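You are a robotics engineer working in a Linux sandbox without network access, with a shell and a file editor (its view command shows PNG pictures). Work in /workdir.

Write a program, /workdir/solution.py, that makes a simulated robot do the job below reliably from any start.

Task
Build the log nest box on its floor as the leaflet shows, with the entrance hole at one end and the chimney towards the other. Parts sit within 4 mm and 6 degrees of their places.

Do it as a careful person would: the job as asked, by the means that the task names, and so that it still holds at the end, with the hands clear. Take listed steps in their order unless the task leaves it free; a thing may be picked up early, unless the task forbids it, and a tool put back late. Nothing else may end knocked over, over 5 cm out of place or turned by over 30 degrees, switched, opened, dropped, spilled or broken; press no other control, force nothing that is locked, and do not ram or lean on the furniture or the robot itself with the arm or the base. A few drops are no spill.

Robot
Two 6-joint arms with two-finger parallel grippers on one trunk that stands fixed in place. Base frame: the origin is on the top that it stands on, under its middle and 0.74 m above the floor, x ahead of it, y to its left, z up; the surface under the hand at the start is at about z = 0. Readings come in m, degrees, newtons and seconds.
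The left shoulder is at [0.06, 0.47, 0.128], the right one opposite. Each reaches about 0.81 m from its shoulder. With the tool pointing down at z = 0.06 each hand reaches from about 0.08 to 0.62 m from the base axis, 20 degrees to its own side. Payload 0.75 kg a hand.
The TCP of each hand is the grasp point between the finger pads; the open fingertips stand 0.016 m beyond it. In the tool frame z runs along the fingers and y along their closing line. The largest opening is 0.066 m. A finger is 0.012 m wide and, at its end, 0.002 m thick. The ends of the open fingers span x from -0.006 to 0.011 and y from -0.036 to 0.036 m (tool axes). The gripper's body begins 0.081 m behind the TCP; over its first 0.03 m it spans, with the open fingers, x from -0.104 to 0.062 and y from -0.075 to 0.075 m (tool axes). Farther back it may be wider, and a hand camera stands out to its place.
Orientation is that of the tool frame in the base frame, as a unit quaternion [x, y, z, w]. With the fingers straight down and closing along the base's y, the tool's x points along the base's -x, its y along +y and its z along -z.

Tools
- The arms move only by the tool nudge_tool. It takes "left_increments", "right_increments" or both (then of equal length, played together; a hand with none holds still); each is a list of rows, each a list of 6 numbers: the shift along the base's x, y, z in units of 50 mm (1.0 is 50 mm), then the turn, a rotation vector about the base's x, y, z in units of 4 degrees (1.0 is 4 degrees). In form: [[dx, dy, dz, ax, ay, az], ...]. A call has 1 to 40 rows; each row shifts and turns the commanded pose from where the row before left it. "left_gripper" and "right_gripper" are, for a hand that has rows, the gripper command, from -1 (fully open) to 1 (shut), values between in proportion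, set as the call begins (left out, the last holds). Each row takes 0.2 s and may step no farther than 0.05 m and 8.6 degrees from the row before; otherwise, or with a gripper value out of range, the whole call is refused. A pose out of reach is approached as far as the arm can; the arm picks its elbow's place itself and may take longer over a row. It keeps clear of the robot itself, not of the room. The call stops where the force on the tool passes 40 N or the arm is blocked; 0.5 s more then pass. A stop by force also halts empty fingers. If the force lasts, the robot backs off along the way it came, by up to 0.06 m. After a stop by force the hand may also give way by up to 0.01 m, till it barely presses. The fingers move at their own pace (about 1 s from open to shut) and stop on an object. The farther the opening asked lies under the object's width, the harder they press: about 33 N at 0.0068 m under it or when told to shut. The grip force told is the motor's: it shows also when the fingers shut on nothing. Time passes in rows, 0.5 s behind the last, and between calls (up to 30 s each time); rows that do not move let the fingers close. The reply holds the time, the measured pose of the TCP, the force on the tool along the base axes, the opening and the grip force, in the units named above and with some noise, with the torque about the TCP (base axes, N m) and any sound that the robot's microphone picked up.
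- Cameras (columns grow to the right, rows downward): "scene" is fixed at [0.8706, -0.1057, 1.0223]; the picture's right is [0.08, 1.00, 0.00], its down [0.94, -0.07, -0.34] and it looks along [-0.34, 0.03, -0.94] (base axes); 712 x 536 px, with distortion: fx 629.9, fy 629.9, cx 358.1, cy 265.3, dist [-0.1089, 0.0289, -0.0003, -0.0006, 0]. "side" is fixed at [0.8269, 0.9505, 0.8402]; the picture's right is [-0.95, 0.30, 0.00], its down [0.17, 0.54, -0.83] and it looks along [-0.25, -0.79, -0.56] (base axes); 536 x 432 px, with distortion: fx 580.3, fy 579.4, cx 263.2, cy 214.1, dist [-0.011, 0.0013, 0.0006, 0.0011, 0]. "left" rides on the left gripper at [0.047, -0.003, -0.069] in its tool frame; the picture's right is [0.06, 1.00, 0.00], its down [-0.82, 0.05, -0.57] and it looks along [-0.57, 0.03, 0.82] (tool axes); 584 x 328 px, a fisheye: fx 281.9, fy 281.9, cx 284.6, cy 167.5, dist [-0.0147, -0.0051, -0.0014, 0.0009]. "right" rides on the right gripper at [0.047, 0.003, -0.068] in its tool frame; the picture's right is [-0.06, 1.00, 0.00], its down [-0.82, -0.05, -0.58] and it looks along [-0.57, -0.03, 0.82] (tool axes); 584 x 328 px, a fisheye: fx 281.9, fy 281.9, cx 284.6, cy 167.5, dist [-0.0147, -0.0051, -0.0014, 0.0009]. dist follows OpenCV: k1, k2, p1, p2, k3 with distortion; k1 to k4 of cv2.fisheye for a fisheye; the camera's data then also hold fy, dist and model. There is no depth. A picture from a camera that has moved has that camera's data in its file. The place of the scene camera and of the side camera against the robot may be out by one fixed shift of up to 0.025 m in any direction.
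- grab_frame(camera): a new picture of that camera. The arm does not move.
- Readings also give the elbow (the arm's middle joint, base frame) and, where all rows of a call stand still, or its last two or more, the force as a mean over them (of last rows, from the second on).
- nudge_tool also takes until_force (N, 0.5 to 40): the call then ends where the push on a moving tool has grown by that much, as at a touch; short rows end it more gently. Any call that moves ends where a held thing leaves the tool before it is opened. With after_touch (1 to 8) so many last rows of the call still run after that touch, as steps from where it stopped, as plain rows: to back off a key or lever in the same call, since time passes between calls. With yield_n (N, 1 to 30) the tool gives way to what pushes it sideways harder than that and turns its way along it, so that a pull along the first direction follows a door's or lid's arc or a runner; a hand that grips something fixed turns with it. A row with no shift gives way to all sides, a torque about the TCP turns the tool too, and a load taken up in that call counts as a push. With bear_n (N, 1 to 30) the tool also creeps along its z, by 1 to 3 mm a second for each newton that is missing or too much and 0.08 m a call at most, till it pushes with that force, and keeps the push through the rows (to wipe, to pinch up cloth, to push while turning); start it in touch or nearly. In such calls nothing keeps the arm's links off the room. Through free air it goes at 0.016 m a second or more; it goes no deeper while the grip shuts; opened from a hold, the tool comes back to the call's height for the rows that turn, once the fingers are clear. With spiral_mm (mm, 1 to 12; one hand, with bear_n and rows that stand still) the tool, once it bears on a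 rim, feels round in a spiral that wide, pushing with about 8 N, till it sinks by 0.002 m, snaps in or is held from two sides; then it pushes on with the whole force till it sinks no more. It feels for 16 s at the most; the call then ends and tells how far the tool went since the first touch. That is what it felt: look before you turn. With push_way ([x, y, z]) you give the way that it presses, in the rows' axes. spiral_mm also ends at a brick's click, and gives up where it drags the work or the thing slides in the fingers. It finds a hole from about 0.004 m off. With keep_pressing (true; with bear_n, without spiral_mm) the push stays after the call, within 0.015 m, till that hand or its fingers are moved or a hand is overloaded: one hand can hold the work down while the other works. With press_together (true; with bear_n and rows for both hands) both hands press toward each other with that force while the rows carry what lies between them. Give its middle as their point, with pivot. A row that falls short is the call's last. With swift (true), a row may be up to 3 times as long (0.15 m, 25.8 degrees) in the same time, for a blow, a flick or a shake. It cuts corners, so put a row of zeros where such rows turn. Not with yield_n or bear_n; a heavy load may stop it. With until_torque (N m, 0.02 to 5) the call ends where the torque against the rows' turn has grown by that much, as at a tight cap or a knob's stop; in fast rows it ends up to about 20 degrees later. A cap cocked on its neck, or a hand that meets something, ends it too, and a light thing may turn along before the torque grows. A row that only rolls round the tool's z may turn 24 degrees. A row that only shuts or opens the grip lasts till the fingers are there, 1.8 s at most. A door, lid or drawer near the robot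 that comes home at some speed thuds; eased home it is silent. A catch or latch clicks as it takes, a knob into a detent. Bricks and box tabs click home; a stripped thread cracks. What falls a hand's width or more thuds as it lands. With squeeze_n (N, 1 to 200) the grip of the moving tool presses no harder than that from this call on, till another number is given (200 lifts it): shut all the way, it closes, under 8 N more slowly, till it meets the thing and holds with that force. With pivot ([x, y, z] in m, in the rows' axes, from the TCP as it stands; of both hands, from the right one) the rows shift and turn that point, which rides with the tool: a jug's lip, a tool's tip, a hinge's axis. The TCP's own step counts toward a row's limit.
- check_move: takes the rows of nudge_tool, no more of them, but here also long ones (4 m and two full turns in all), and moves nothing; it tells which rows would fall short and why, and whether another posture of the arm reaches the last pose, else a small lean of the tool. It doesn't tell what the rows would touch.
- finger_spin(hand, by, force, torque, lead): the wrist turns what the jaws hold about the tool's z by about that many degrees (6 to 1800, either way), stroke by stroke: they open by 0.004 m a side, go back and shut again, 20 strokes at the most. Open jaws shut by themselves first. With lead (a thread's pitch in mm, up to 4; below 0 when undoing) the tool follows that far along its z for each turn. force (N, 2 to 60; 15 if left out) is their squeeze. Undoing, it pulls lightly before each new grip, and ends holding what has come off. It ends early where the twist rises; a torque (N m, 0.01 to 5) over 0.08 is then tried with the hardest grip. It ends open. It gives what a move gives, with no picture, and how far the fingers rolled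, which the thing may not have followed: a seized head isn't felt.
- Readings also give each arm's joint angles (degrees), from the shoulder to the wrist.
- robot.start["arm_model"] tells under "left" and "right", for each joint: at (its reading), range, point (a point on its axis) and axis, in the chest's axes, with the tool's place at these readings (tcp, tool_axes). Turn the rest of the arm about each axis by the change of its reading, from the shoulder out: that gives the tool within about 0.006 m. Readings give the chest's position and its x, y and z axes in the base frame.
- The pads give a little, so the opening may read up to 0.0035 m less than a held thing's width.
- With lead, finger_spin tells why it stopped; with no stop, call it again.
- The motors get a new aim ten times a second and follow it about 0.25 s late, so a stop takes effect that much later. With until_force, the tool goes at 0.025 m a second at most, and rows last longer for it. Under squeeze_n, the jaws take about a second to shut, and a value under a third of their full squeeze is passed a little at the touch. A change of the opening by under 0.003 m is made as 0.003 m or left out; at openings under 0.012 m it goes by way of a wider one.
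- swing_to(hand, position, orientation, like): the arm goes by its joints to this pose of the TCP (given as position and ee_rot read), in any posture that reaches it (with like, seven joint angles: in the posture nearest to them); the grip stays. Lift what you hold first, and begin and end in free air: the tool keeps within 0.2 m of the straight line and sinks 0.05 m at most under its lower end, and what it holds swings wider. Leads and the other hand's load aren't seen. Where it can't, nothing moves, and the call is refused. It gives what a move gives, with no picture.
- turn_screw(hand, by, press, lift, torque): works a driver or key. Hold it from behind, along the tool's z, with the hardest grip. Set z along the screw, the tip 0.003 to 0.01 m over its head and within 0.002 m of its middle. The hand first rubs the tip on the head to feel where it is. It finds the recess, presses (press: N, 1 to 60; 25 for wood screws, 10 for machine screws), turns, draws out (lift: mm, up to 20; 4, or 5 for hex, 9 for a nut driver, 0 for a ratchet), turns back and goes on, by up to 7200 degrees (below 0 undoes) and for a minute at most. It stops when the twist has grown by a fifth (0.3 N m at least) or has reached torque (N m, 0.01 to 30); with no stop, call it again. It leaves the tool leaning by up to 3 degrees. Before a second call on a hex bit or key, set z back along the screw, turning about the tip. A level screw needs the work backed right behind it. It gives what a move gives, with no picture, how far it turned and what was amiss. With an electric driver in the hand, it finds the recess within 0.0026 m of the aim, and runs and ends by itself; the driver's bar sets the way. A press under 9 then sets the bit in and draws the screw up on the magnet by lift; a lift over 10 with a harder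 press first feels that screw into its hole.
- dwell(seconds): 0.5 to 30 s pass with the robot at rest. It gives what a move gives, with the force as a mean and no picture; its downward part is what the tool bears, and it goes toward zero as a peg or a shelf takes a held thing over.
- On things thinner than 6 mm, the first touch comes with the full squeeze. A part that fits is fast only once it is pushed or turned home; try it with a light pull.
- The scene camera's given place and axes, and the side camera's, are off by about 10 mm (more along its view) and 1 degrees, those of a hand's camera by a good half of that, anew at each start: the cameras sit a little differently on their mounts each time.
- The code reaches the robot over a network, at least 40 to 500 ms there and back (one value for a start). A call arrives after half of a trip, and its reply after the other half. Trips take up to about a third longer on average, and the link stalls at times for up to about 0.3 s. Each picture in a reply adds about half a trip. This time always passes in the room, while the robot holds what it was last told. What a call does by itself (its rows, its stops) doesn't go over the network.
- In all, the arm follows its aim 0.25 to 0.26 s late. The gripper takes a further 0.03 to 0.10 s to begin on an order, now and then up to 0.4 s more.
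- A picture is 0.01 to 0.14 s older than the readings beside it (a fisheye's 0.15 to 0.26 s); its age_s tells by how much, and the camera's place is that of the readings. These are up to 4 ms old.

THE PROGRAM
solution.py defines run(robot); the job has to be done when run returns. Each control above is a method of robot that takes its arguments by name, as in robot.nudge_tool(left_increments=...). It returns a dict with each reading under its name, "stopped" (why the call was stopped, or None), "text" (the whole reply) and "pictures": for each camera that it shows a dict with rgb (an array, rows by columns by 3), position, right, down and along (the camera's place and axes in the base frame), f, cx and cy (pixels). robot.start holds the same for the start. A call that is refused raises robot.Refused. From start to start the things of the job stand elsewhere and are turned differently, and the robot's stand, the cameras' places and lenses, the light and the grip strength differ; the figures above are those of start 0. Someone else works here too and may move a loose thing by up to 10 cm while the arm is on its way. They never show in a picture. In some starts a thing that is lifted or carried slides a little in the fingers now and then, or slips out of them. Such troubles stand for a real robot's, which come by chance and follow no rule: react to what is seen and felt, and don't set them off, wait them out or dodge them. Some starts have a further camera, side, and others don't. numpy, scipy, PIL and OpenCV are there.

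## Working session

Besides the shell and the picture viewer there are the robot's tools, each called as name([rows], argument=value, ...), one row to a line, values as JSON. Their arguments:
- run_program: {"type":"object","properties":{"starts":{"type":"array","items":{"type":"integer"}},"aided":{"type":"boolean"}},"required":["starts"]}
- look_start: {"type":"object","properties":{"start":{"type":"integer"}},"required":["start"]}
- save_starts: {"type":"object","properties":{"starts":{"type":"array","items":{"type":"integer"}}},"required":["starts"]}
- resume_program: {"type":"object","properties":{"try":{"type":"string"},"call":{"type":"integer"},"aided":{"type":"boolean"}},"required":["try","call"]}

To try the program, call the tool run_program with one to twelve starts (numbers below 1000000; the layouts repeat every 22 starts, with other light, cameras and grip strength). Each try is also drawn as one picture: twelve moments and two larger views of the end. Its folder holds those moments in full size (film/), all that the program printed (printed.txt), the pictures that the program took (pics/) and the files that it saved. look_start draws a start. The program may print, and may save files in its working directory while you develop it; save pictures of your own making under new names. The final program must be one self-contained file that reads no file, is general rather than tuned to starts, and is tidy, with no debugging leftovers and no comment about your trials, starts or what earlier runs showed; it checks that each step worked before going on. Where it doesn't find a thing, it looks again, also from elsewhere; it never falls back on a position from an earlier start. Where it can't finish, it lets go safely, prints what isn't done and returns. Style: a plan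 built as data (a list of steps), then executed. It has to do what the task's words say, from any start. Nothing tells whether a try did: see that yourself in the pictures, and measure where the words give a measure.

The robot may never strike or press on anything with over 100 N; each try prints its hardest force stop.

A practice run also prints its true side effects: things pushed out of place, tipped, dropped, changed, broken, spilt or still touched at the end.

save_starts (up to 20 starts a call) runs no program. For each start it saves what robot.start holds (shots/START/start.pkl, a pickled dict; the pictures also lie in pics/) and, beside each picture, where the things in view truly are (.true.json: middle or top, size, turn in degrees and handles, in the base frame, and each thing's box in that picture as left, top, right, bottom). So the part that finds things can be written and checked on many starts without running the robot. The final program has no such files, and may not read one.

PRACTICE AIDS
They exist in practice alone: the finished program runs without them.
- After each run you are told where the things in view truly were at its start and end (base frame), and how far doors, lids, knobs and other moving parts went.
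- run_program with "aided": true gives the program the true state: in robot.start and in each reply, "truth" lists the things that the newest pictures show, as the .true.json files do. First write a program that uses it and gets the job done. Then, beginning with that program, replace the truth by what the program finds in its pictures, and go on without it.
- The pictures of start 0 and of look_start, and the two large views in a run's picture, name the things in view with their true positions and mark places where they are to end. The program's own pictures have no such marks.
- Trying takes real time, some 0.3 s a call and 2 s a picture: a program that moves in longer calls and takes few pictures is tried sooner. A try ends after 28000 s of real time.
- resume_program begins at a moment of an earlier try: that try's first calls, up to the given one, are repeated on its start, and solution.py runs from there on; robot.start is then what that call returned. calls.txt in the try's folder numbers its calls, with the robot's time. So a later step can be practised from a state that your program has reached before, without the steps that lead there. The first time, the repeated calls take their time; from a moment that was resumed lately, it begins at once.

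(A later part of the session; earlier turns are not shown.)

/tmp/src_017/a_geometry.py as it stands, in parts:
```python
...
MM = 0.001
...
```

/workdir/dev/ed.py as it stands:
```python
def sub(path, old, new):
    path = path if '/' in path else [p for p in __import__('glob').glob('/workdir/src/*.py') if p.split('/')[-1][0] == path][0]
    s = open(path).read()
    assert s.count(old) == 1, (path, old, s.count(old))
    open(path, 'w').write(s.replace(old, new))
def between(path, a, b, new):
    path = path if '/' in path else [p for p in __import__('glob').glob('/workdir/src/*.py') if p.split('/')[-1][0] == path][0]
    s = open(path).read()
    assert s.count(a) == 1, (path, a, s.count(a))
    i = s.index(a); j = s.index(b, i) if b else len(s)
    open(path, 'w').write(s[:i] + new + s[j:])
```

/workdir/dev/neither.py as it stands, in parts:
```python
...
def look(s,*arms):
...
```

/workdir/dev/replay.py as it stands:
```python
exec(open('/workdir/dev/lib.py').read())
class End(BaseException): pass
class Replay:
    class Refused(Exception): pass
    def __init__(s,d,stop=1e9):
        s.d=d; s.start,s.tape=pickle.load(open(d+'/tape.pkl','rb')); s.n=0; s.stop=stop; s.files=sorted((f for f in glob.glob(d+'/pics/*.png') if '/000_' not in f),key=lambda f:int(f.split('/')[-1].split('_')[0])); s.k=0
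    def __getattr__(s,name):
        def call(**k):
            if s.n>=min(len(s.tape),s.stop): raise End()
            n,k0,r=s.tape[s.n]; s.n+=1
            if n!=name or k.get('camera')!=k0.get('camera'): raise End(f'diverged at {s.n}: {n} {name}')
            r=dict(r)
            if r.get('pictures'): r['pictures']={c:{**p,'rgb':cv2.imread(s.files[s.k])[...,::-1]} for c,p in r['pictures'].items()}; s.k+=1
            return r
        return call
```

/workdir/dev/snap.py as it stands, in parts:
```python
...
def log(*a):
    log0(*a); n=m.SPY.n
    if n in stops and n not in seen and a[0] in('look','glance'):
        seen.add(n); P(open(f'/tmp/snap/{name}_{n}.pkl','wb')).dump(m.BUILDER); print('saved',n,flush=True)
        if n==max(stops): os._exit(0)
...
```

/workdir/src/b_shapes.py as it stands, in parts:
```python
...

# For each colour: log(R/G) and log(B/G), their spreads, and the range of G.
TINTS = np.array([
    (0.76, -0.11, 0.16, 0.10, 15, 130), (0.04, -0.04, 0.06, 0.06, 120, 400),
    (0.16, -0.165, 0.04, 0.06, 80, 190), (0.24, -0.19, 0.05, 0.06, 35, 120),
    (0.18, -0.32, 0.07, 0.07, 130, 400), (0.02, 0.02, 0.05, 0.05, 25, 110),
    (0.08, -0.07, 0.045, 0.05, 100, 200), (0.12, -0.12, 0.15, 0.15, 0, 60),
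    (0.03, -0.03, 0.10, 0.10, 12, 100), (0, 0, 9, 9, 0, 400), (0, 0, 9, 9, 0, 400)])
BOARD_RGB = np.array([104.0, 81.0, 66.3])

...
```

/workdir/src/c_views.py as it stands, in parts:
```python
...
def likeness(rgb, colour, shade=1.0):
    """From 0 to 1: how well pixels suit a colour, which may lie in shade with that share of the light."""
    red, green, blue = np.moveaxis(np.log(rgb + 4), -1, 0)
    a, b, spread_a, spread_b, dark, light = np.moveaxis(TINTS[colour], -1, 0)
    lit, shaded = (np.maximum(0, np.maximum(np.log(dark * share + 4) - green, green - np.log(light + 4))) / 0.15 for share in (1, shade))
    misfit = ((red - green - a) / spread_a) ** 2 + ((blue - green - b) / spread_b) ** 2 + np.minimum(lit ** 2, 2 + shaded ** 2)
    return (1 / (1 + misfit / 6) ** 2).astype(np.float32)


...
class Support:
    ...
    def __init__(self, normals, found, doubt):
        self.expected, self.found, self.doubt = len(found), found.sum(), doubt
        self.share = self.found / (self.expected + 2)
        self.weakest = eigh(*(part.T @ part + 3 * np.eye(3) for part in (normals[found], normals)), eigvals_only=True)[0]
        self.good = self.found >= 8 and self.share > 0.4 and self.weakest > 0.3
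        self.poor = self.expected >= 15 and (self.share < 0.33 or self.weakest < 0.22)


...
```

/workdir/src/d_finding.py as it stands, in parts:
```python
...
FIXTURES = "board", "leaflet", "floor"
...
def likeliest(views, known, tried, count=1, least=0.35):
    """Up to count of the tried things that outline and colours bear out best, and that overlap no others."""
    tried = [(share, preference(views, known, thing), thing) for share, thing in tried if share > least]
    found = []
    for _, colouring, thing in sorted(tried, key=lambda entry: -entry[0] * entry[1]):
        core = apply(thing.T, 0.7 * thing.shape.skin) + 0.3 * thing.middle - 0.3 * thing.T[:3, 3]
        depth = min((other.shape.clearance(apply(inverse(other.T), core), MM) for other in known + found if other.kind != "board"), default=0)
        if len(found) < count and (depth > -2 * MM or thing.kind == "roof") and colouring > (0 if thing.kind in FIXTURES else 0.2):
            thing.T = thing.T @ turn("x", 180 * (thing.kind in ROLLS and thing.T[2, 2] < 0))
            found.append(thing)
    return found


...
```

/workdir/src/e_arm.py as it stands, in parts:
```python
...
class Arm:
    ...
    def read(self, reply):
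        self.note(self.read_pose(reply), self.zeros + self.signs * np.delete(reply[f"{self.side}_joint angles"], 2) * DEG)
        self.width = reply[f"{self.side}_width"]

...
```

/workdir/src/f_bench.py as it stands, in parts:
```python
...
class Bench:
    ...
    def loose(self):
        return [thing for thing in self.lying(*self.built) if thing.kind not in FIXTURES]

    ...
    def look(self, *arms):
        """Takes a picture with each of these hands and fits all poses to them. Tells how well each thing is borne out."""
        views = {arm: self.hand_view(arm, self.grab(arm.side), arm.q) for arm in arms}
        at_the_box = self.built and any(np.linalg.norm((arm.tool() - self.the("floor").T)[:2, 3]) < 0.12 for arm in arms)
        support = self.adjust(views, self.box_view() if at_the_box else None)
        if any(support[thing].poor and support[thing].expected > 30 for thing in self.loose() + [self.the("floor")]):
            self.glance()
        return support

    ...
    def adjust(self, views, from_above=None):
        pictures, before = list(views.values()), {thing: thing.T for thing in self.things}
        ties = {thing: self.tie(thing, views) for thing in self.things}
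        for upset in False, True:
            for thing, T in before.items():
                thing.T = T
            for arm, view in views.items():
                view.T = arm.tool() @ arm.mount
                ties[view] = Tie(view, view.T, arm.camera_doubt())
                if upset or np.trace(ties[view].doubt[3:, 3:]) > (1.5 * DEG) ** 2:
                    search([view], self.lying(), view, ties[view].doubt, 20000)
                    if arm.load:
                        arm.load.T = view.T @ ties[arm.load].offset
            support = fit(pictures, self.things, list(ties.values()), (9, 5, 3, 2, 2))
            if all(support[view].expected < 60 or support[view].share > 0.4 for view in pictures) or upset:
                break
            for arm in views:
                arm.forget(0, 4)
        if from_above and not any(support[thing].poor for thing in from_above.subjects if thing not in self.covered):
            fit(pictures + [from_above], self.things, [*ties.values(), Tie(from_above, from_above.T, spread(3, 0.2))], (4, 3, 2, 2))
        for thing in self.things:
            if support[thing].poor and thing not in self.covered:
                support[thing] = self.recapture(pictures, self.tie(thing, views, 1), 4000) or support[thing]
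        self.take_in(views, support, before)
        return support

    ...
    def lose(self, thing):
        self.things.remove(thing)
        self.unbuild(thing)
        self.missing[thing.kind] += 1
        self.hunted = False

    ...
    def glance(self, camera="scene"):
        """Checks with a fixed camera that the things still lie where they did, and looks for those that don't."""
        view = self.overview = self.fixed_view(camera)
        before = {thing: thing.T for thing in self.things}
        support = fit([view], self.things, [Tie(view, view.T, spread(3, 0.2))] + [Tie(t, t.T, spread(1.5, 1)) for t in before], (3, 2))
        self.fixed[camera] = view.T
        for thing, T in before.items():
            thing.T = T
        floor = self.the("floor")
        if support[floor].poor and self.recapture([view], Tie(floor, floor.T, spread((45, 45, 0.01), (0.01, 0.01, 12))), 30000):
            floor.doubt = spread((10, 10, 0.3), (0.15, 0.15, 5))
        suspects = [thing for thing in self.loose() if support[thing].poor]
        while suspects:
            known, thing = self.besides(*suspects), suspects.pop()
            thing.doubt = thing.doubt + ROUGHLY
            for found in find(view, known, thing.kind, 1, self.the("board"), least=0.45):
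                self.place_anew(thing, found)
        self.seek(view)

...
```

```bash
cd /workdir; cat src/h_job.py; cat dev/debug.py
```

```text
# ---------------------------------------------------------------- the plan, as the leaflet shows it

@dataclass(eq=False)
class Step:
    """One part, its pose on the floor (x along the sills, towards the chimney) and the stage that it rests on."""
    stage: int
    kind: str
    place: np.ndarray
    on: int


SILL, COURSE, WALL = 18 * MM, 12 * MM, 56 * MM
EAVES = SILL + 6 * COURSE
ACROSS = turn("z", 90)

FOUNDATION = Step(1, "floor", np.eye(4), 0)
PLAN = [Step(1 + course, "log", shift(z=SILL + course * COURSE) @ turn("z", 90 * (course % 2)) @ shift(y=side * WALL), course)
        for course in range(1, 7) for side in (1, -1)] + [
    Step(8, "entrance gable", shift(-WALL, 0, EAVES) @ ACROSS, 7),
    Step(8, "plain gable", shift(WALL, 0, EAVES) @ ACROSS, 7),
    Step(9, "ridge pole", shift(z=EAVES + 67.5 * MM), 8),
    Step(10, "roof", shift(z=EAVES + 15.3 * MM), 8),
    Step(11, "chimney", shift(40.2 * MM, 0, EAVES + 126.6 * MM), 10),
]

# Where a part meets the parts below.
JOINTS = np.array([(-WALL, 0, 0), (WALL, 0, 0)])

# How high over its seat a part waits, and at what height it is sure to have engaged (mm). On a rim it is rubbed round.
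DESCENTS = {"log": (13, 0), "plain gable": (14, 0), "entrance gable": (14, 0), "ridge pole": (22, 9), "roof": (22, 0), "chimney": (24, 11)}
RUB = [shift()] + [shift(*turn("z", degrees)[:2, 0] * radius * MM) for radius, step in ((1.7, 60), (3.1, 36)) for degrees in range(0, 360, step)]

MOST_SETBACKS = 12


def misfit(thing, seat):
    """How far a part is off its seat at each of its two joints: along, across and upwards."""
    joints = JOINTS * (0.2 if thing.kind == "chimney" else 1)
    return apply(inverse(seat) @ nearest_twin(thing, seat), joints) - joints


def underside(thing, T):
    return T[:3, 3] + (0, 0, thing.shape.low[2])


def squared(grip, grasp):
    """A thing's pose in the tool's frame once the pads have turned it parallel to themselves and centred it."""
    spot, normal = apply(grip @ grasp.squared, PINCH), (grip @ grasp.squared)[:3, 1]
    turned = moved(pose(spot), [0, 0, 0, *np.cross(normal, (0, 1, 0))]) @ pose(-spot) @ grip
    return shift(y=-spot[1]) @ turned


# ---------------------------------------------------------------- carrying it out

class Builder:
    def __init__(self, robot):
        self.bench = Bench(robot)
        self.done, self.tries = {}, collections.Counter()

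    def prepare(self):
        """Finds everything, and settles which way round the box is built: with its chimney towards the arm that will fetch that."""
        bench = self.bench
        bench.survey()
        floor = bench.the("floor")
        shoulder = bench.nearest_first((bench.the("chimney") or floor).middle)[0].shoulder
        floor.T = max(twins("floor", floor.T), key=lambda T: T[:3, 0] @ (shoulder - floor.middle))
        bench.built[floor] = None
        self.done[FOUNDATION] = floor

    def seat(self, step):
        """Where the part belongs on the parts below it as they truly lie, drawn a little towards its place on the floor."""
        floor, pull, joints = self.bench.the("floor"), 0.4 * MM, []
        for joint in apply(step.place, JOINTS):
            below = min((old for old in self.done if old.stage == step.on), key=lambda old: np.linalg.norm(old.place[:3, 3] - joint))
            actual = apply(nearest_twin(self.done[below], floor.T @ below.place) @ inverse(below.place), joint)
            joints.append(actual + np.clip(apply(floor.T, joint) - actual, -pull, pull))
        T = floor.T @ step.place
        return moved(pose(np.mean(joints, axis=0), T[:3, :3]), [0, 0, 0, *np.cross(T[:3, 0], unit(joints[1] - joints[0]))])

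    def places(self, step):
        return twins(step.kind, self.seat(step))

    def sits(self, step, thing):
        """Whether the right part is down in its seat."""
        seat = self.seat(step)
        off = misfit(thing, seat)
        return (thing.kind == step.kind and np.linalg.norm(off[:, :2].mean(0)) < (3 + 0.2 * self.tries[step]) * MM
                and np.abs(off[:, 2]).max() < 3.5 * MM and distance(nearest_twin(thing, seat), seat)[1] < 5)

    def offset(self, step, thing):
        """How far a part stands beside its place on the floor, in that place's axes, and the place."""
        place = min(twins(step.kind, self.bench.the("floor").T @ step.place), key=lambda T: distance(T, thing.T)[1])
        return misfit(thing, place)[:, :2].mean(0), place

    def level(self, step, thing):
        """Takes a seated part to lie level at the height of its place."""
        floor = self.bench.the("floor")
        on_floor = levelled(inverse(floor.T) @ nearest_twin(thing, floor.T @ step.place))
        thing.T = floor.T @ shift(z=step.place[2, 3] - on_floor[2, 3]) @ on_floor

    # -- handling one part

    def watch(self, arm, q, subjects):
        """Sends the other hand to where its camera best shows the load in that posture, the subjects below it and the floor."""
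        bench, watcher, floor = self.bench, arm.other, self.bench.the("floor")
        load, = arm.cargo(q)
        things = bench.lying() + [load]
        working = [part for height in (0, 70 * MM) for part in arm.body(arm.raised(q, height))] + [load]
        view = copy.copy(bench.close_up)
        view.riding, view.screens = gripper(inverse(watcher.mount), FULL_WIDTH)[:2], arm.body(q)
        prior = np.linalg.inv(spread(3, 2))

        def blur(posture):
            if clearance(watcher.body(posture, FULL_WIDTH), working, 50 * MM) < 49 * MM:
                return np.inf
            view.T = watcher.tool(posture) @ watcher.mount
            line = view.outline(things, 8, list(dict.fromkeys([load, floor, *subjects])))
            J = np.hstack([line.pull, np.cross(line.point - load.T[:3, 3], line.pull)])
            parts = (J[np.isin(line.owner, [things.index(thing) for thing in group])] for group in ([load], subjects, [floor]))
            doubt = sum(share * np.linalg.inv(part.T @ part + prior) for share, part in zip((1, 1, 0.5), parts))
            return np.sqrt(np.diag(doubt) @ SEATING ** -2) + 0.1 * watcher.strain(posture)

        options = [posture for point in (load.middle, (load.middle + floor.middle) / 2)
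                   for posture in bench.viewpoints(watcher, point, (0.17, 0.23, 0.3, 0.38), (15, 30, 45), 30 * MM)]
        best = min(options, key=blur, default=None)
        if best is None or blur(best) == np.inf:
            bench.park(watcher)
            return []
        if blur(watcher.q) > 1.15 * blur(best):
            if bench.apart(watcher, best) < 35 * MM:
                bench.travel(arm, arm.raised(q, 60 * MM))
            bench.travel(watcher, best, FULL_WIDTH)
        return [watcher]

    def take(self, arm, thing, grasp, opening):
        """Grips a thing, be it lying or held by the other hand."""
        bench, giver = self.bench, self.bench.holder(thing)
        eyes = [arm] + [giver] * bool(giver)
        bench.failures.append((thing, arm, grasp))
        bench.travel(arm, arm.raised(arm.posture(thing.T @ grasp.T), 55 * MM), opening)
        if abs(arm.width - opening) > 4 * MM:
            arm.set_opening(opening)
        start = thing.T
        for _ in range(5):
            poor = bench.look(*eyes)[thing].poor
            if poor and thing.T is start and thing in bench.loose():
                bench.lose(thing)
            if poor or np.greater(distance(thing.T, start), (15 * MM, 20)).any():
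                raise Trouble(f"the {thing.kind} is not where it was")
            T = thing.T @ grasp.T
            if not giver and Router(bench, thing).squeeze(arm, thing.T, grasp.T, opening) == np.inf:
                raise Trouble(f"the way to the {thing.kind} is no longer free")
            if arm.poise(T, apply(T, PINCH), TAKING, 26 * MM) < 5 * MM:
                break
        for _ in range(3):
            if abs(arm.tool()[2, 3] - T[2, 3]) > 1.5 * MM:
                arm.descend(T, apply(T, PINCH), TAKING, 0.3)
        if arm.tool()[2, 3] - T[2, 3] > 4 * MM:
            raise Trouble(f"the fingers met something on their way to the {thing.kind}")
        arm.set_opening(0)
        if not -5 * MM < arm.width - grasp.thickness < 7 * MM:
            arm.set_opening(opening)
            raise Trouble(f"the fingers missed the {thing.kind}")
        if giver:
            giver.set_opening(min(giver.thickness + 20 * MM, FULL_WIDTH))
            giver.load = None
        arm.load, arm.grip, arm.thickness = thing, inverse(arm.tool()) @ thing.T, grasp.thickness
        if arm.width < grasp.thickness:
            arm.grip = squared(arm.grip, grasp)
        bench.unbuild(thing)
        bench.failures.pop()
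        if giver:
            giver.move(giver.withdrawn(55 * MM), pace=0.5)
            bench.park(giver, False)
        else:
            arm.move(arm.raised(arm.q, 50 * MM), pace=0.5)
        self.check_load(arm)

    def check_load(self, arm, *watchers):
        if arm.has_lost_load() or self.bench.look(arm, *watchers)[arm.load].poor:
            raise Trouble(f"the {arm.load.kind} is no longer held as it was")

    def let_go(self, arm):
        """Opens the hand and lifts it clear."""
        arm.load.doubt = JUST_LET_GO
        arm.load = None
        arm.set_opening(min(arm.thickness + 10 * MM, FULL_WIDTH))
        arm.move(arm.withdrawn(55 * MM), pace=0.5)

    def lower(self, arm, T, tolerance=SEATING, bearing=False):
        """Lowers the load until its underside bears lightly at that pose."""
        arm.descend(shift(z=-1.5 * MM) @ T @ inverse(arm.grip), underside(arm.load, T), tolerance, 0.15, bearing)

    def rub(self, arm, T):
        """Rubs the load round on a rim until it sinks towards that pose. Tells how far aside it did, or None."""
        rim = arm.load.T[2, 3]
        for aside in RUB:
            self.lower(arm, aside @ T, RUBBING, True)
            if arm.load.T[2, 3] < rim - 2.7 * MM or arm.has_lost_load():
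                return aside
        return None

    def bring_down(self, arm, place, engaged, watchers):
        """Lowers the load to where it engages, and from there into its seat. Tells whether it is seen to be down."""
        def is_down(T, tolerance):
            self.check_load(arm, *watchers)
            return misfit(arm.load, T)[:, 2].max() < tolerance * MM

        goal = shift(z=engaged) @ place
        self.lower(arm, goal)
        if not is_down(goal, 3.5):
            aside = self.rub(arm, goal)
            if aside is None or not is_down(goal, 3.5):
                return False
        if engaged:
            self.lower(arm, shift(*(arm.load.T - place)[:2, 3]) @ place, bearing=True)
        return not engaged or is_down(place, 6.5)

    def centre(self, arm, step, watchers):
        """Pushes a seated load, within the play of the joints below it, towards its place on the floor."""
        for attempt in range(3):
            off, place = self.offset(step, arm.load)
            if np.linalg.norm(off) < 1.2 * MM or step.kind == "chimney":
                break
            self.lower(arm, place @ shift(*np.clip(-0.5 * attempt * off, -2 * MM, 2 * MM), 1 * MM * np.sign(place[2, 2])), RUBBING, True)
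            self.check_load(arm, *watchers)

    def set_in(self, arm, step, place):
        """Sets the arm's load in its seat, and lets go once it is seen to be down."""
        bench, thing = self.bench, arm.load
        hover, engaged = np.array(DESCENTS[thing.kind]) * MM
        q = arm.posture(place @ inverse(arm.grip))
        below = [part for old, part in self.done.items() if old.stage >= step.on - 1 or step.kind == "roof"]
        watchers = self.watch(arm, arm.raised(q, hover), below)
        bench.travel(arm, arm.raised(q, hover + 25 * MM), make_room=not watchers)
        for _ in range(4):
            for _ in range(5):
                self.check_load(arm, *watchers)
                place = min(self.places(step), key=lambda T: distance(T, thing.T)[1])
                if arm.poise(place @ inverse(arm.grip), underside(thing, place), SEATING, hover) < 3 * MM:
                    break
            if thing.kind != step.kind:
                raise Trouble("this is the other gable")
            if self.bring_down(arm, place, engaged, watchers):
                self.centre(arm, step, watchers)
                bench.built[thing] = next(part for old, part in self.done.items() if old.stage == step.on)
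                self.done[step] = thing
                self.let_go(arm)
                bench.look(arm, *watchers)
                if np.linalg.norm(self.offset(step, thing)[0]) > 2.6 * MM and self.tries[step] < 3 and step.kind != "chimney":
                    del self.done[step]
                return
            arm.move(arm.raised(arm.q, hover), pace=0.3)
        raise Trouble(f"the {thing.kind} does not go down into its place")

    def put_down(self, arm, away_from=None, places=()):
        """Lays the arm's load on a free spot of the board."""
        bench = self.bench
        at = Router(bench, arm.load, places).spot(arm, away_from)
        if at is None:
            raise Trouble(f"there is no room to put the {arm.load.kind} down")
        bench.travel(arm, arm.raised(arm.posture(at @ inverse(arm.grip)), 55 * MM))
        bench.look(arm)
        if distance(arm.load.T, at)[1] > 12:
            dangling = replace(arm.load)
            lay(dangling, bench.the("board"))
            at = dangling.T
        at = shift(z=max(0, 1.5 * MM - bench.headroom(at @ inverse(arm.grip), arm.thickness))) @ at
        arm.poise(at @ inverse(arm.grip), at[:3, 3], TAKING, 12 * MM)
        self.lower(arm, at)
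        self.let_go(arm)
        bench.look(arm)

    def pick(self, router, choice):
        arm, grasp = choice
        self.take(arm, router.thing, grasp, router.opening(arm, grasp)[1])
        return arm

    def clear_away(self, thing):
        router = Router(self.bench, thing)
        choice = router.any_grasp()
        if choice is None:
            raise Trouble(f"the {thing.kind} is in the way and cannot be taken")
        origin = thing.middle
        self.put_down(self.pick(router, choice), origin)

    # -- one step of the plan

    def fetch(self, step, parts):
        """Takes up one of the parts, or else clears away a thing that hinders. Tells which arm holds the part."""
        bench, places = self.bench, self.places(step)
        routers = [Router(bench, thing, places) for thing in parts]
        if routers[0].place_is_open():
            for routes in (Router.direct, Router.relay), (Router.any_grasp,):
                for router, route in itertools.product(routers, routes):
                    choice = route(router)
                    if choice:
                        return self.pick(router, choice)
        for thing in parts:
            near = sorted(bench.loose(), key=lambda other: min(clearance([other], [Thing(thing.kind, T)], 0.2) for T in (thing.T, places[0])))
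            for other in near[:6]:
                router = Router(bench, thing, places, other)
                if other is not thing and router.place_is_open() and router.any_grasp() and Router(bench, other).any_grasp():
                    return self.clear_away(other)
        raise Trouble(f"no {step.kind} can be brought to its place")

    def deliver(self, step, arm):
        """Gets a held part into its seat: at once, by way of the other hand, or else puts it down to take it anew."""
        bench = self.bench
        for _ in range(3):
            router, taker = Router(bench, arm.load, self.places(step)), arm.other
            cost, place = router.ends(arm, inverse(arm.grip), arm.thickness)
            grasp = None if cost < 6 else router.taker(arm, inverse(arm.grip), arm.thickness, min(cost, 12))[1]
            at = grasp and router.meeting(arm, grasp)
            if at is None:
                break
            bench.park(taker)
            bench.travel(arm, arm.posture(at @ inverse(arm.grip)))
            self.check_load(arm)
            self.take(taker, arm.load, grasp, grasp.thickness + 24 * MM)
            arm = taker
        if cost < 12:
            self.set_in(arm, step, place)
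        else:
            self.put_down(arm, places=self.places(step))

    def strays(self):
        """The things on the box that have no business there, uppermost first."""
        bench, floor = self.bench, self.bench.the("floor")
        over_floor = [thing for thing in bench.loose()
                      if (np.abs(apply(inverse(floor.T) @ thing.T, thing.shape.skin)[:, :2]).max(1) < 88 * MM).any()]
        return sorted(over_floor, key=lambda thing: -thing.middle[2]) + [thing for thing in bench.built if thing not in self.done.values()][::-1]

    def carry_out(self, step):
        """Makes one move towards the step. Parts nearest to the box go first, while its walls are low."""
        bench, strays = self.bench, self.strays()
        arm = next((arm for arm in bench.arms if arm.load), None)
        if arm and (strays or arm.load.kind != step.kind):
            return self.put_down(arm)
        if len(strays) > 1 or strays and strays[0].kind != step.kind:
            return self.clear_away(strays[0])
        if not arm:
            parts = strays or [thing for thing in bench.loose() if thing.kind == step.kind]
            if not parts:
                return bench.hunt()
            arm = self.fetch(step, sorted(parts, key=lambda thing: np.linalg.norm(thing.middle - bench.the("floor").middle)))
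        if arm:
            self.deliver(step, arm)

    # -- the whole job

    def review(self):
        """Looks over the bench, and strikes off each top part that is not in its seat. Tells which steps are left."""
        bench, top = self.bench, max(step.stage for step in self.done)
        bench.covered = {thing for step, thing in self.done.items() if FOUNDATION.stage < step.stage < top}
        bench.glance()
        bench.inspect()
        if any(bench.missing.values()) and not bench.hunted:
            bench.hunt()
        for step, thing in list(self.done.items())[1:]:
            if thing in bench.built and (step.stage < top or self.sits(step, thing)):
                self.level(step, thing)
            else:
                del self.done[step]
        return self.review() if max(step.stage for step in self.done) < top else [step for step in PLAN if step not in self.done]

    def recover(self):
        """After a mishap: notes what was dropped, and gets the hands clear of the work."""
        bench = self.bench
        for arm in sorted(bench.arms, key=lambda arm: arm.load is not None):
            if arm.has_lost_load():
                bench.lose(arm.load)
                arm.load = None
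            if not arm.load and arm.width < 32 * MM:
                arm.set_opening(max(arm.width + 10 * MM, 25 * MM))
            if bench.room(arm, arm.q).min() < 20 * MM:
                arm.move(arm.raised(arm.q, 50 * MM) if arm.load else arm.withdrawn(55 * MM), pace=0.4)
        for arm in bench.arms:
            if not arm.load:
                bench.park(arm, False)
        for arm in bench.arms:
            if arm.load and bench.look(arm)[arm.load].poor:
                self.put_down(arm)

    def build(self):
        """Works through the plan until it is done or one step has failed too often. Tells which steps are left."""
        left, troubled = list(PLAN), False
        while left and self.tries[left[0]] < MOST_SETBACKS:
            step = None
            try:
                if troubled:
                    self.recover()
                if not self.done:
                    self.prepare()
                left, troubled = self.review(), False
                for step in left[:1]:
                    self.tries[step] += 1
                    self.carry_out(step)
            except Exception as trouble:
                print(f"Stage {left[0].stage}: {trouble}.")
                self.tries[left[0]] += step is None
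                troubled = True
        return left

    def finish(self):
        """Lays down whatever is still held, and takes both hands clear of the work."""
        for attempt in range(3):
            try:
                if attempt:
                    self.recover()
                for arm in self.bench.arms:
                    if arm.load:
                        self.put_down(arm)
                for arm in self.bench.arms:
                    self.bench.park(arm)
                return
            except Exception as trouble:
                print(f"While clearing up: {trouble}.")


def run(robot):
    builder = Builder(robot)
    left = builder.build()
    builder.finish()
    for step in left:
        print(f"Not done: the {step.kind} of stage {step.stage}.")
    if not left:
        worst = max(np.linalg.norm(builder.offset(step, thing)[0]) for step, thing in builder.done.items())
        print(f"The nest box is built. No part is seen more than {worst / MM:.1f} mm beside its place.")


# ================================================================ development only
import pickle, time, traceback, os
np.set_printoptions(linewidth=220, suppress=True, precision=1)
TRUTH = {}
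class Spy:
    def __init__(s, robot):
        s.robot, s.start, s.Refused, s.n, s.tape, s.t = robot, robot.start, robot.Refused, 0, [], 0
        s.truth = robot.start.get('truth')
    def __getattr__(s, name):
        def call(**k):
            r = getattr(s.robot, name)(**k); s.n += 1; s.t = r.get('time', s.t)
            if r.get('truth'): s.truth = r['truth']
            q = {a: b for a, b in r.items() if a != 'text'}
            if q.get('pictures'): q['pictures'] = {c: {**p, 'rgb': None} for c, p in q['pictures'].items()}
            s.tape.append((name, k, q))
            if r.get('stopped'): log('STOPPED', r['stopped'], r.get('text', '')[:300])
            return r
        return call
SPY = None
def log(*a):
    with open('log.txt', 'a') as f: print('[%d %.0fs]' % (SPY.n, SPY.t), *a, file=f)
_adjust = Bench.adjust
def adjust(self, views, above=None):
    pred = {a: v.T for a, v in views.items()}; grips = {a: a.grip for a in views if a.load}; old = {t: t.T for t in self.things}
    t = time.process_time(); sup = _adjust(self, views, above)
    s = ' +S' if above else ''
    for a, v in views.items():
        s += ' %s %d/%d d%s' % (a.side[0], sup[v].found, sup[v].expected, six(gap(v.T @ inverse(a.mount), pred[a] @ inverse(a.mount))))
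        if a in grips: s += ' load %d/%d g%s' % (sup[a.load].found, sup[a.load].expected, six(gap(a.grip, grips[a])))
    if self.the('floor'): s += ' floor %d/%d' % (sup[self.the('floor')].found, sup[self.the('floor')].expected)
    for th in self.things:
        if sup[th].poor: s += ' POOR %s %d/%d w%.2f' % (th.kind, sup[th].found, sup[th].expected, sup[th].weakest)
        elif not self.holder(th) and distance(th.T, old[th])[0] > .003: s += ' MOVED %s %s' % (th.kind, six(gap(th.T, old[th])))
    log('look', s, '%.1fs' % (time.process_time() - t))
    os.makedirs('ov', exist_ok=True); k = len(os.listdir('ov'))
    cv2.imwrite('ov/%04d_%02d.jpg' % (SPY.n, k % 100), np.hstack([overlay(v, self.things, 1.)[::-1, ::-1] for v in views.values()]))
    return sup
Bench.adjust = adjust
_move = Arm.move
def move(self, *goals, **k):
    q0 = self.q; _move(self, *goals, **k)
    log('  move', self.side[0], len(goals), np.array2string((goals[-1] - q0) / DEG, precision=1), 'err', np.array2string((self.q - goals[-1]) / DEG, precision=2))
Arm.move = move
def traced(cls, name):
    f = getattr(cls, name, None)
    if f is None: return
    def g(self, *a, **k):
        log('>', name, *[getattr(x, 'side', None) or getattr(x, 'kind', None) or (x if isinstance(x, str) else '') for x in a]); return f(self, *a, **k)
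    setattr(cls, name, g)
for n in 'lose calibrate park peer hunt'.split(): traced(Bench, n)
_glance = Bench.glance
def glance(self, camera='scene'):
    old = {t: t.T for t in self.things}; _glance(self, camera)
    os.makedirs('ov', exist_ok=True); cv2.imwrite('ov/%04d_g.jpg' % SPY.n, overlay(self.overview, self.things, 1.))
    log('glance', camera, *['%s %s %s' % ('NEW' if t not in old else 'RELOCATED', t.kind, t.T[:3, 3] * 1e3) for t in self.things if t not in old or t.T is not old[t]], *['MISSING %s' % k for k in self.missing if self.missing[k]])
Bench.glance = glance
def report(bench, only=None):
    if not SPY.truth: return
    tr = truth_things(SPY.truth); f = bench.the('floor'); tf = [t for t in tr if t.kind == 'floor']
    if not tf: return
    F = min((tf[0].T, tf[0].T @ turn('z', 180)), key=lambda T: distance(T, f.T)[1])
    for t in tr:
        c = [x for x in bench.things if x.kind[-3:] == t.kind[-3:]]
        if not c: continue
        rel = inverse(F) @ t.T
        if np.abs(rel[:2, 3]).max() > .075: continue
        x = min(c, key=lambda x: np.linalg.norm((inverse(f.T) @ x.T - rel)[:3, 3])); e = inverse(f.T) @ x.T
        if only in (None, x): log('   truth', t.kind, rel[:3, 3] * 1e3, t.raw['tilt'], 'est err', six(min((gap(e @ turn('z', a), rel) for a in (0, 180)), key=lambda g: abs(g[5]))))
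for n in 'take set_in put_down let_go watch clear_away recover centre'.split(): traced(Builder, n)
_misfit = misfit
def misfit(thing, seat):
    m = _misfit(thing, seat)
    if thing not in BUILDER.done.values() or np.abs(m).max() > .002: log('misfit', thing.kind, m.mean(0) * 1e3, 'dz %.1f' % ((m[0, 2] - m[1, 2]) * 1e3))
    return m
_init = Builder.__init__
def init(self, robot):
    global BUILDER
    BUILDER = self; _init(self, robot)
Builder.__init__ = init
_open = Arm.set_opening
def set_opening(self, opening, **k):
    _open(self, opening, **k); log('  opening', self.side[0], '%.1f -> %.1f' % (opening * 1e3, self.width * 1e3))
Arm.set_opening = set_opening
_lower = Builder.lower
def lower(self, arm, T, *r, **k):
    if r: return _lower(self, arm, T, *r)
    offs = lambda: np.array2string(((apply(arm.load.T, JOINTS) - apply(T, JOINTS)) @ T[:3, :3] * 1e3).ravel(), precision=1)
    a = offs(); _lower(self, arm, T, **k); log('LOWER', arm.load.kind, a, '->', offs())
Builder.lower = lower
_rub = Builder.rub
def rub(self, arm, T):
    n = SPY.n; z = arm.load.T[2, 3]; r = _rub(self, arm, T); log('RUB', arm.load.kind, SPY.n - n, None if r is None else r[:2, 3] * 1e3, 'sank %.1f' % ((z - arm.load.T[2, 3]) * 1e3)); return r
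Builder.rub = rub
_carry = Builder.carry_out
def carry_out(self, step):
    log('=== STEP', step.stage, step.kind, step.place[:3, 3] * 1e3); t = time.process_time()
    try: _carry(self, step)
    except Trouble as e: log('TROUBLE', e); raise
    log('=== END', step in self.done, 'cpu %.0f' % (time.process_time() - t))
    if SPY.truth and step in self.done:
        SPY.grab_frame(camera='scene'); report(self.bench, self.done[step])
    pickle.dump((SPY.start, SPY.tape), open('tape.pkl', 'wb'))
Builder.carry_out = carry_out
_print, ERRS = print, []
def print(*a, **k):
    import sys
    e = sys.exc_info()[1]
    if e is not None and 'file' not in k and not isinstance(e, Trouble): log('EXCEPTION', ' | '.join('%s:%d' % (f.name, f.lineno) for f in traceback.extract_tb(e.__traceback__)), repr(e)); ERRS.append(1)
    if 'file' in k: return _print(*a, **k)
    if len(ERRS) > 2: raise SystemExit
    log('PRINT', *a)
    if str(a[0]).startswith(('The', 'Traceback')): _print(*a, **k)
_examine = Bench.examine
def examine(self, thing):
    T = thing.T; r = _examine(self, thing); log('examine', thing.kind, r, six(gap(thing.T, T)), 'at', thing.middle * 1e3, 'zz', thing.T[2, :3] * 10); return r
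Bench.examine = examine
_tell = Bench.tell_apart
def tell_apart(self, thing, views):
    e = dict(self.evidence); k = thing.kind; T = thing.T; _tell(self, thing, views)
    if e != self.evidence: log('evidence', k, {m: round(float(v), 2) for m, v in self.evidence.items()}, 'FLIP' * bool(k != thing.kind or distance(T, thing.T)[1] > 90))
Bench.tell_apart = tell_apart
START = int(os.getcwd().split('start')[-1]) if 'start' in os.getcwd() else 0
DICE, DROPS = np.random.default_rng(START), []
_travel = Bench.travel
def travel(self, arm, goal, opening=None, make_room=True):
    if 500000 <= START < 600000 and arm.load and len(DROPS) < 5 and DICE.random() < .2:
        way = self.way(arm, goal, opening)
        if way and self.apart(arm, goal) > .035:
            way = [arm.q] + way; k = int(np.argmax([np.abs(b - a)[[0, 2, 5]].sum() for a, b in zip(way, way[1:])]))
            arm.move(*way[1:k + 1], way[k] + DICE.uniform(.1, 1) * (way[k + 1] - way[k]))
            DROPS.append(1); log('HOOK DROP', arm.load.kind, arm.load.middle * 1e3)
            arm.set_opening(min(arm.thickness + .012, FULL_WIDTH)); arm.set_opening(0); raise Trouble('hook drop')
    return _travel(self, arm, goal, opening, make_room)
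Bench.travel = travel
_run = run
def run(robot):
    global SPY
    SPY = Spy(robot)
    try: _run(SPY); SPY.grab_frame(camera='scene'); report(BUILDER.bench)
    except SystemExit: _print('exceptions')
    except Exception: print(traceback.format_exc()[-900:]); log(traceback.format_exc())
    pickle.dump((robot.start, SPY.tape), open('tape.pkl', 'wb'))
```

```bash
cd /workdir; cp -r src /tmp/src_019; cat > /tmp/e1.py <<'EOF'
exec(open('/workdir/dev/ed.py').read())
# 1 doubtful
sub('c', """        self.poor = self.expected >= 15 and (self.share < 0.33 or self.weakest < 0.22)
""", """        self.doubtful = self.expected >= 15 and not self.good
        self.poor = self.doubtful and (self.share < 0.33 or self.weakest < 0.22)
""")
sub('f', "if any(support[thing].poor and support[thing].expected > 30 for thing", "if any(support[thing].doubtful and support[thing].expected > 30 for thing")
sub('f', """            if support[thing].poor and thing not in self.covered:
                support[thing] =""", """            if (support[thing].poor if thing in self.built else support[thing].doubtful) and thing not in self.covered:
                support[thing] =""")
sub('f', "suspects = [thing for thing in self.loose() if support[thing].poor]", "suspects = [thing for thing in self.loose() if support[thing].doubtful]")
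sub('h', """            poor = bench.look(*eyes)[thing].poor
            if poor and thing.T is start and thing in bench.loose():
                bench.lose(thing)
            if poor or np.greater""", """            support = bench.look(*eyes)[thing]
            unseen = support.poor if giver else support.doubtful
            if unseen and thing.T is start and thing in bench.loose():
                bench.lose(thing)
            if unseen or np.greater""")
# 3 pine
sub('b', """# For each colour: log(R/G) and log(B/G), their spreads, and the range of G.
TINTS = np.array([
    (0.76, -0.11, 0.16, 0.10, 15, 130), (0.04, -0.04, 0.06, 0.06, 120, 400),
    (0.16, -0.165, 0.04, 0.06, 80, 190), (0.24, -0.19, 0.05, 0.06, 35, 120),
    (0.18, -0.32, 0.07, 0.07, 130, 400), (0.02, 0.02, 0.05, 0.05, 25, 110),
    (0.08, -0.07, 0.045, 0.05, 100, 200), (0.12, -0.12, 0.15, 0.15, 0, 60),
    (0.03, -0.03, 0.10, 0.10, 12, 100), (0, 0, 9, 9, 0, 400), (0, 0, 9, 9, 0, 400)])
""", """# For each colour: log(R/G) and log(B/G), their spreads, how the second goes with the first, and the range of G.
TINTS = np.array([
    (0.76, -0.11, 0.16, 0.10, 0, 15, 130), (0.04, -0.04, 0.06, 0.06, 0, 120, 400),
    (0.16, -0.165, 0.04, 0.06, 0, 80, 190), (0.24, -0.19, 0.05, 0.06, 0, 35, 120),
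    (0.16, -0.29, 0.11, 0.06, -0.8, 120, 400), (0.02, 0.02, 0.05, 0.05, 0, 25, 110),
    (0.08, -0.07, 0.045, 0.05, 0, 100, 200), (0.12, -0.12, 0.15, 0.15, 0, 0, 60),
    (0.03, -0.03, 0.10, 0.10, 0, 12, 100), (0, 0, 9, 9, 0, 0, 400), (0, 0, 9, 9, 0, 0, 400)])
""")
sub('c', """    a, b, spread_a, spread_b, dark, light = np.moveaxis(TINTS[colour], -1, 0)
""", """    a, b, spread_a, spread_b, slope, dark, light = np.moveaxis(TINTS[colour], -1, 0)
    redder, bluer = red - green - a, blue - green - b
""")
sub('c', """    misfit = ((red - green - a) / spread_a) ** 2 + ((blue - green - b) / spread_b) ** 2 + np.minimum""", """    misfit = (redder / spread_a) ** 2 + ((bluer - slope * redder) / spread_b) ** 2 + np.minimum""")
sub('d', """    for _, colouring, thing in sorted(tried""", """    for share, colouring, thing in sorted(tried""")
sub('d', """        if len(found) < count and (depth > -2 * MM or thing.kind == "roof") and colouring > (0 if thing.kind in FIXTURES else 0.2):
""", """        coloured = colouring > (0 if thing.kind in FIXTURES else min(0.2, 0.8 - share))
        if len(found) < count and coloured and (depth > -2 * MM or thing.kind == "roof"):
""")
EOF
python3 /tmp/e1.py; cat dev/ld.py; cat dev/snap.py | head -60; ls /tmp/snap; cat dev/tools.py | head -60
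```

```text
import sys,types,pickle,glob,time
m=types.ModuleType('solution'); sys.modules['solution']=m
exec(compile(''.join(open(f).read() for f in sorted(glob.glob('/workdir/src/*.py')))+open('/workdir/dev/tools.py').read(),'solution.py','exec'),m.__dict__)
globals().update({k:v for k,v in m.__dict__.items() if not k.startswith('__')})
np.set_printoptions(linewidth=220, suppress=True, precision=1)
class U(pickle.Unpickler):
    def persistent_load(s,p): return None
def load(n): return U(open(f'/tmp/snap/{n}.pkl','rb')).load()
_load=load
def load(n):
    B=_load(n); L,R=B.bench.arms; L.other,R.other=R,L; B.bench.failures=[f for f in B.bench.failures if not isinstance(f[2],np.ndarray)]; return B
def nextstep(B):
    key=lambda s:(s.stage,s.kind,tuple(np.round(s.place[:3,3],4)))
    done={key(s) for s in B.done}
    return [s for s in PLAN if key(s) not in done][0]
# snap.py RUNDIR n1 n2 ... : replay the run's own solution.py and pickle the builder at these calls -> /tmp/snap/RUN_n.pkl
exec(open('/workdir/dev/replay.py').read())
import os, shutil, types, copy
d=os.path.abspath(sys.argv[1]); name=os.path.basename(d); stops=list(map(int,sys.argv[2:]))
w='/tmp/rp_'+name; shutil.rmtree(w,ignore_errors=True); os.makedirs(w); os.makedirs('/tmp/snap',exist_ok=True); os.chdir(w)
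m=types.ModuleType('solution'); sys.modules['solution']=m
src=d+'/solution.py' if os.path.exists(d+'/solution.py') else '/workdir/solution.py'
exec(compile(open(src).read(),'solution.py','exec'),m.__dict__)
class P(pickle.Pickler):
    def persistent_id(s,o): return 'robot' if isinstance(o,m.Spy) else None
log0=m.log; seen=set()
def log(*a):
    log0(*a); n=m.SPY.n
    if n in stops and n not in seen and a[0] in('look','glance'):
        seen.add(n); P(open(f'/tmp/snap/{name}_{n}.pkl','wb')).dump(m.BUILDER); print('saved',n,flush=True)
        if n==max(stops): os._exit(0)
m.log=log
try: m.run(Replay(d))
except End as e: print('end',e)
016_start500016_798.pkl
016_start500016_806.pkl
016_start500016_807.pkl
016_start500016_809.pkl
017_start20_575.pkl
017_start500002_673.pkl
017_start6_125.pkl
017_start6_128.pkl
018_start15_389.pkl
020_start114_26.pkl
020_start114_30.pkl
020_start117_68.pkl
020_start117_70.pkl
020_start117_72.pkl
020_start117_77.pkl
020_start117_82.pkl
020_start121_584.pkl
020_start121_625.pkl
020_start121_660.pkl
020_start121_664.pkl
020_start121_714.pkl
020_start121_743.pkl
020_start121_846.pkl
020_start121_850.pkl
KIND={'nest box floor':'floor','notched log':'log'}
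def truth_things(lst):
    out=[]
    for t in lst:
        k=KIND.get(t['name'],t['name'])
        if k not in SHAPES: continue
        T=pose(t['centre'])@turn('z',t['yaw']+(90 if k in('floor','ridge pole') else 0))
        if k=='floor': T=T@shift(z=-.015)
        if 'gable' in k: T[2,3]=t['foot_top_z'][0]
        out.append(Thing(k,T)); out[-1].raw=t
    return out
def overlay(view,things,scale=1.5,reach=2,gamma=.7,blind=None):
    im=(255*np.clip(view.image[...,::-1]/255,0,1)**gamma).astype(np.uint8); im=cv2.resize(im,None,fx=scale,fy=scale,interpolation=cv2.INTER_CUBIC)
    if things:
        L=view.outline(things,3,None,*([blind] if blind else [])); o,t=view.measure(L,reach)
        for p,a,b in zip(L.pixel,o,t): cv2.circle(im,tuple(np.round(((p+.5)*scale-.5)*16).astype(int)),10,(0,255,0) if b>0 and abs(a)<1.2 else (255,255,0) if b>0 else (255,0,255),-1,cv2.LINE_AA,4)
    return im
def tile(ims,nc,path='/workdir/v/a.png'):
    h=max(i.shape[0] for i in ims); w=max(i.shape[1] for i in ims); ims=[np.pad(i,((0,h-i.shape[0]),(0,w-i.shape[1]),(0,0))) for i in ims]
    while len(ims)%nc: ims.append(ims[0]*0)
    cv2.imwrite(path,np.vstack([np.hstack(ims[i:i+nc]) for i in range(0,len(ims),nc)]))
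def six(g): return g*([1e3]*3+[1/DEG]*3)
```

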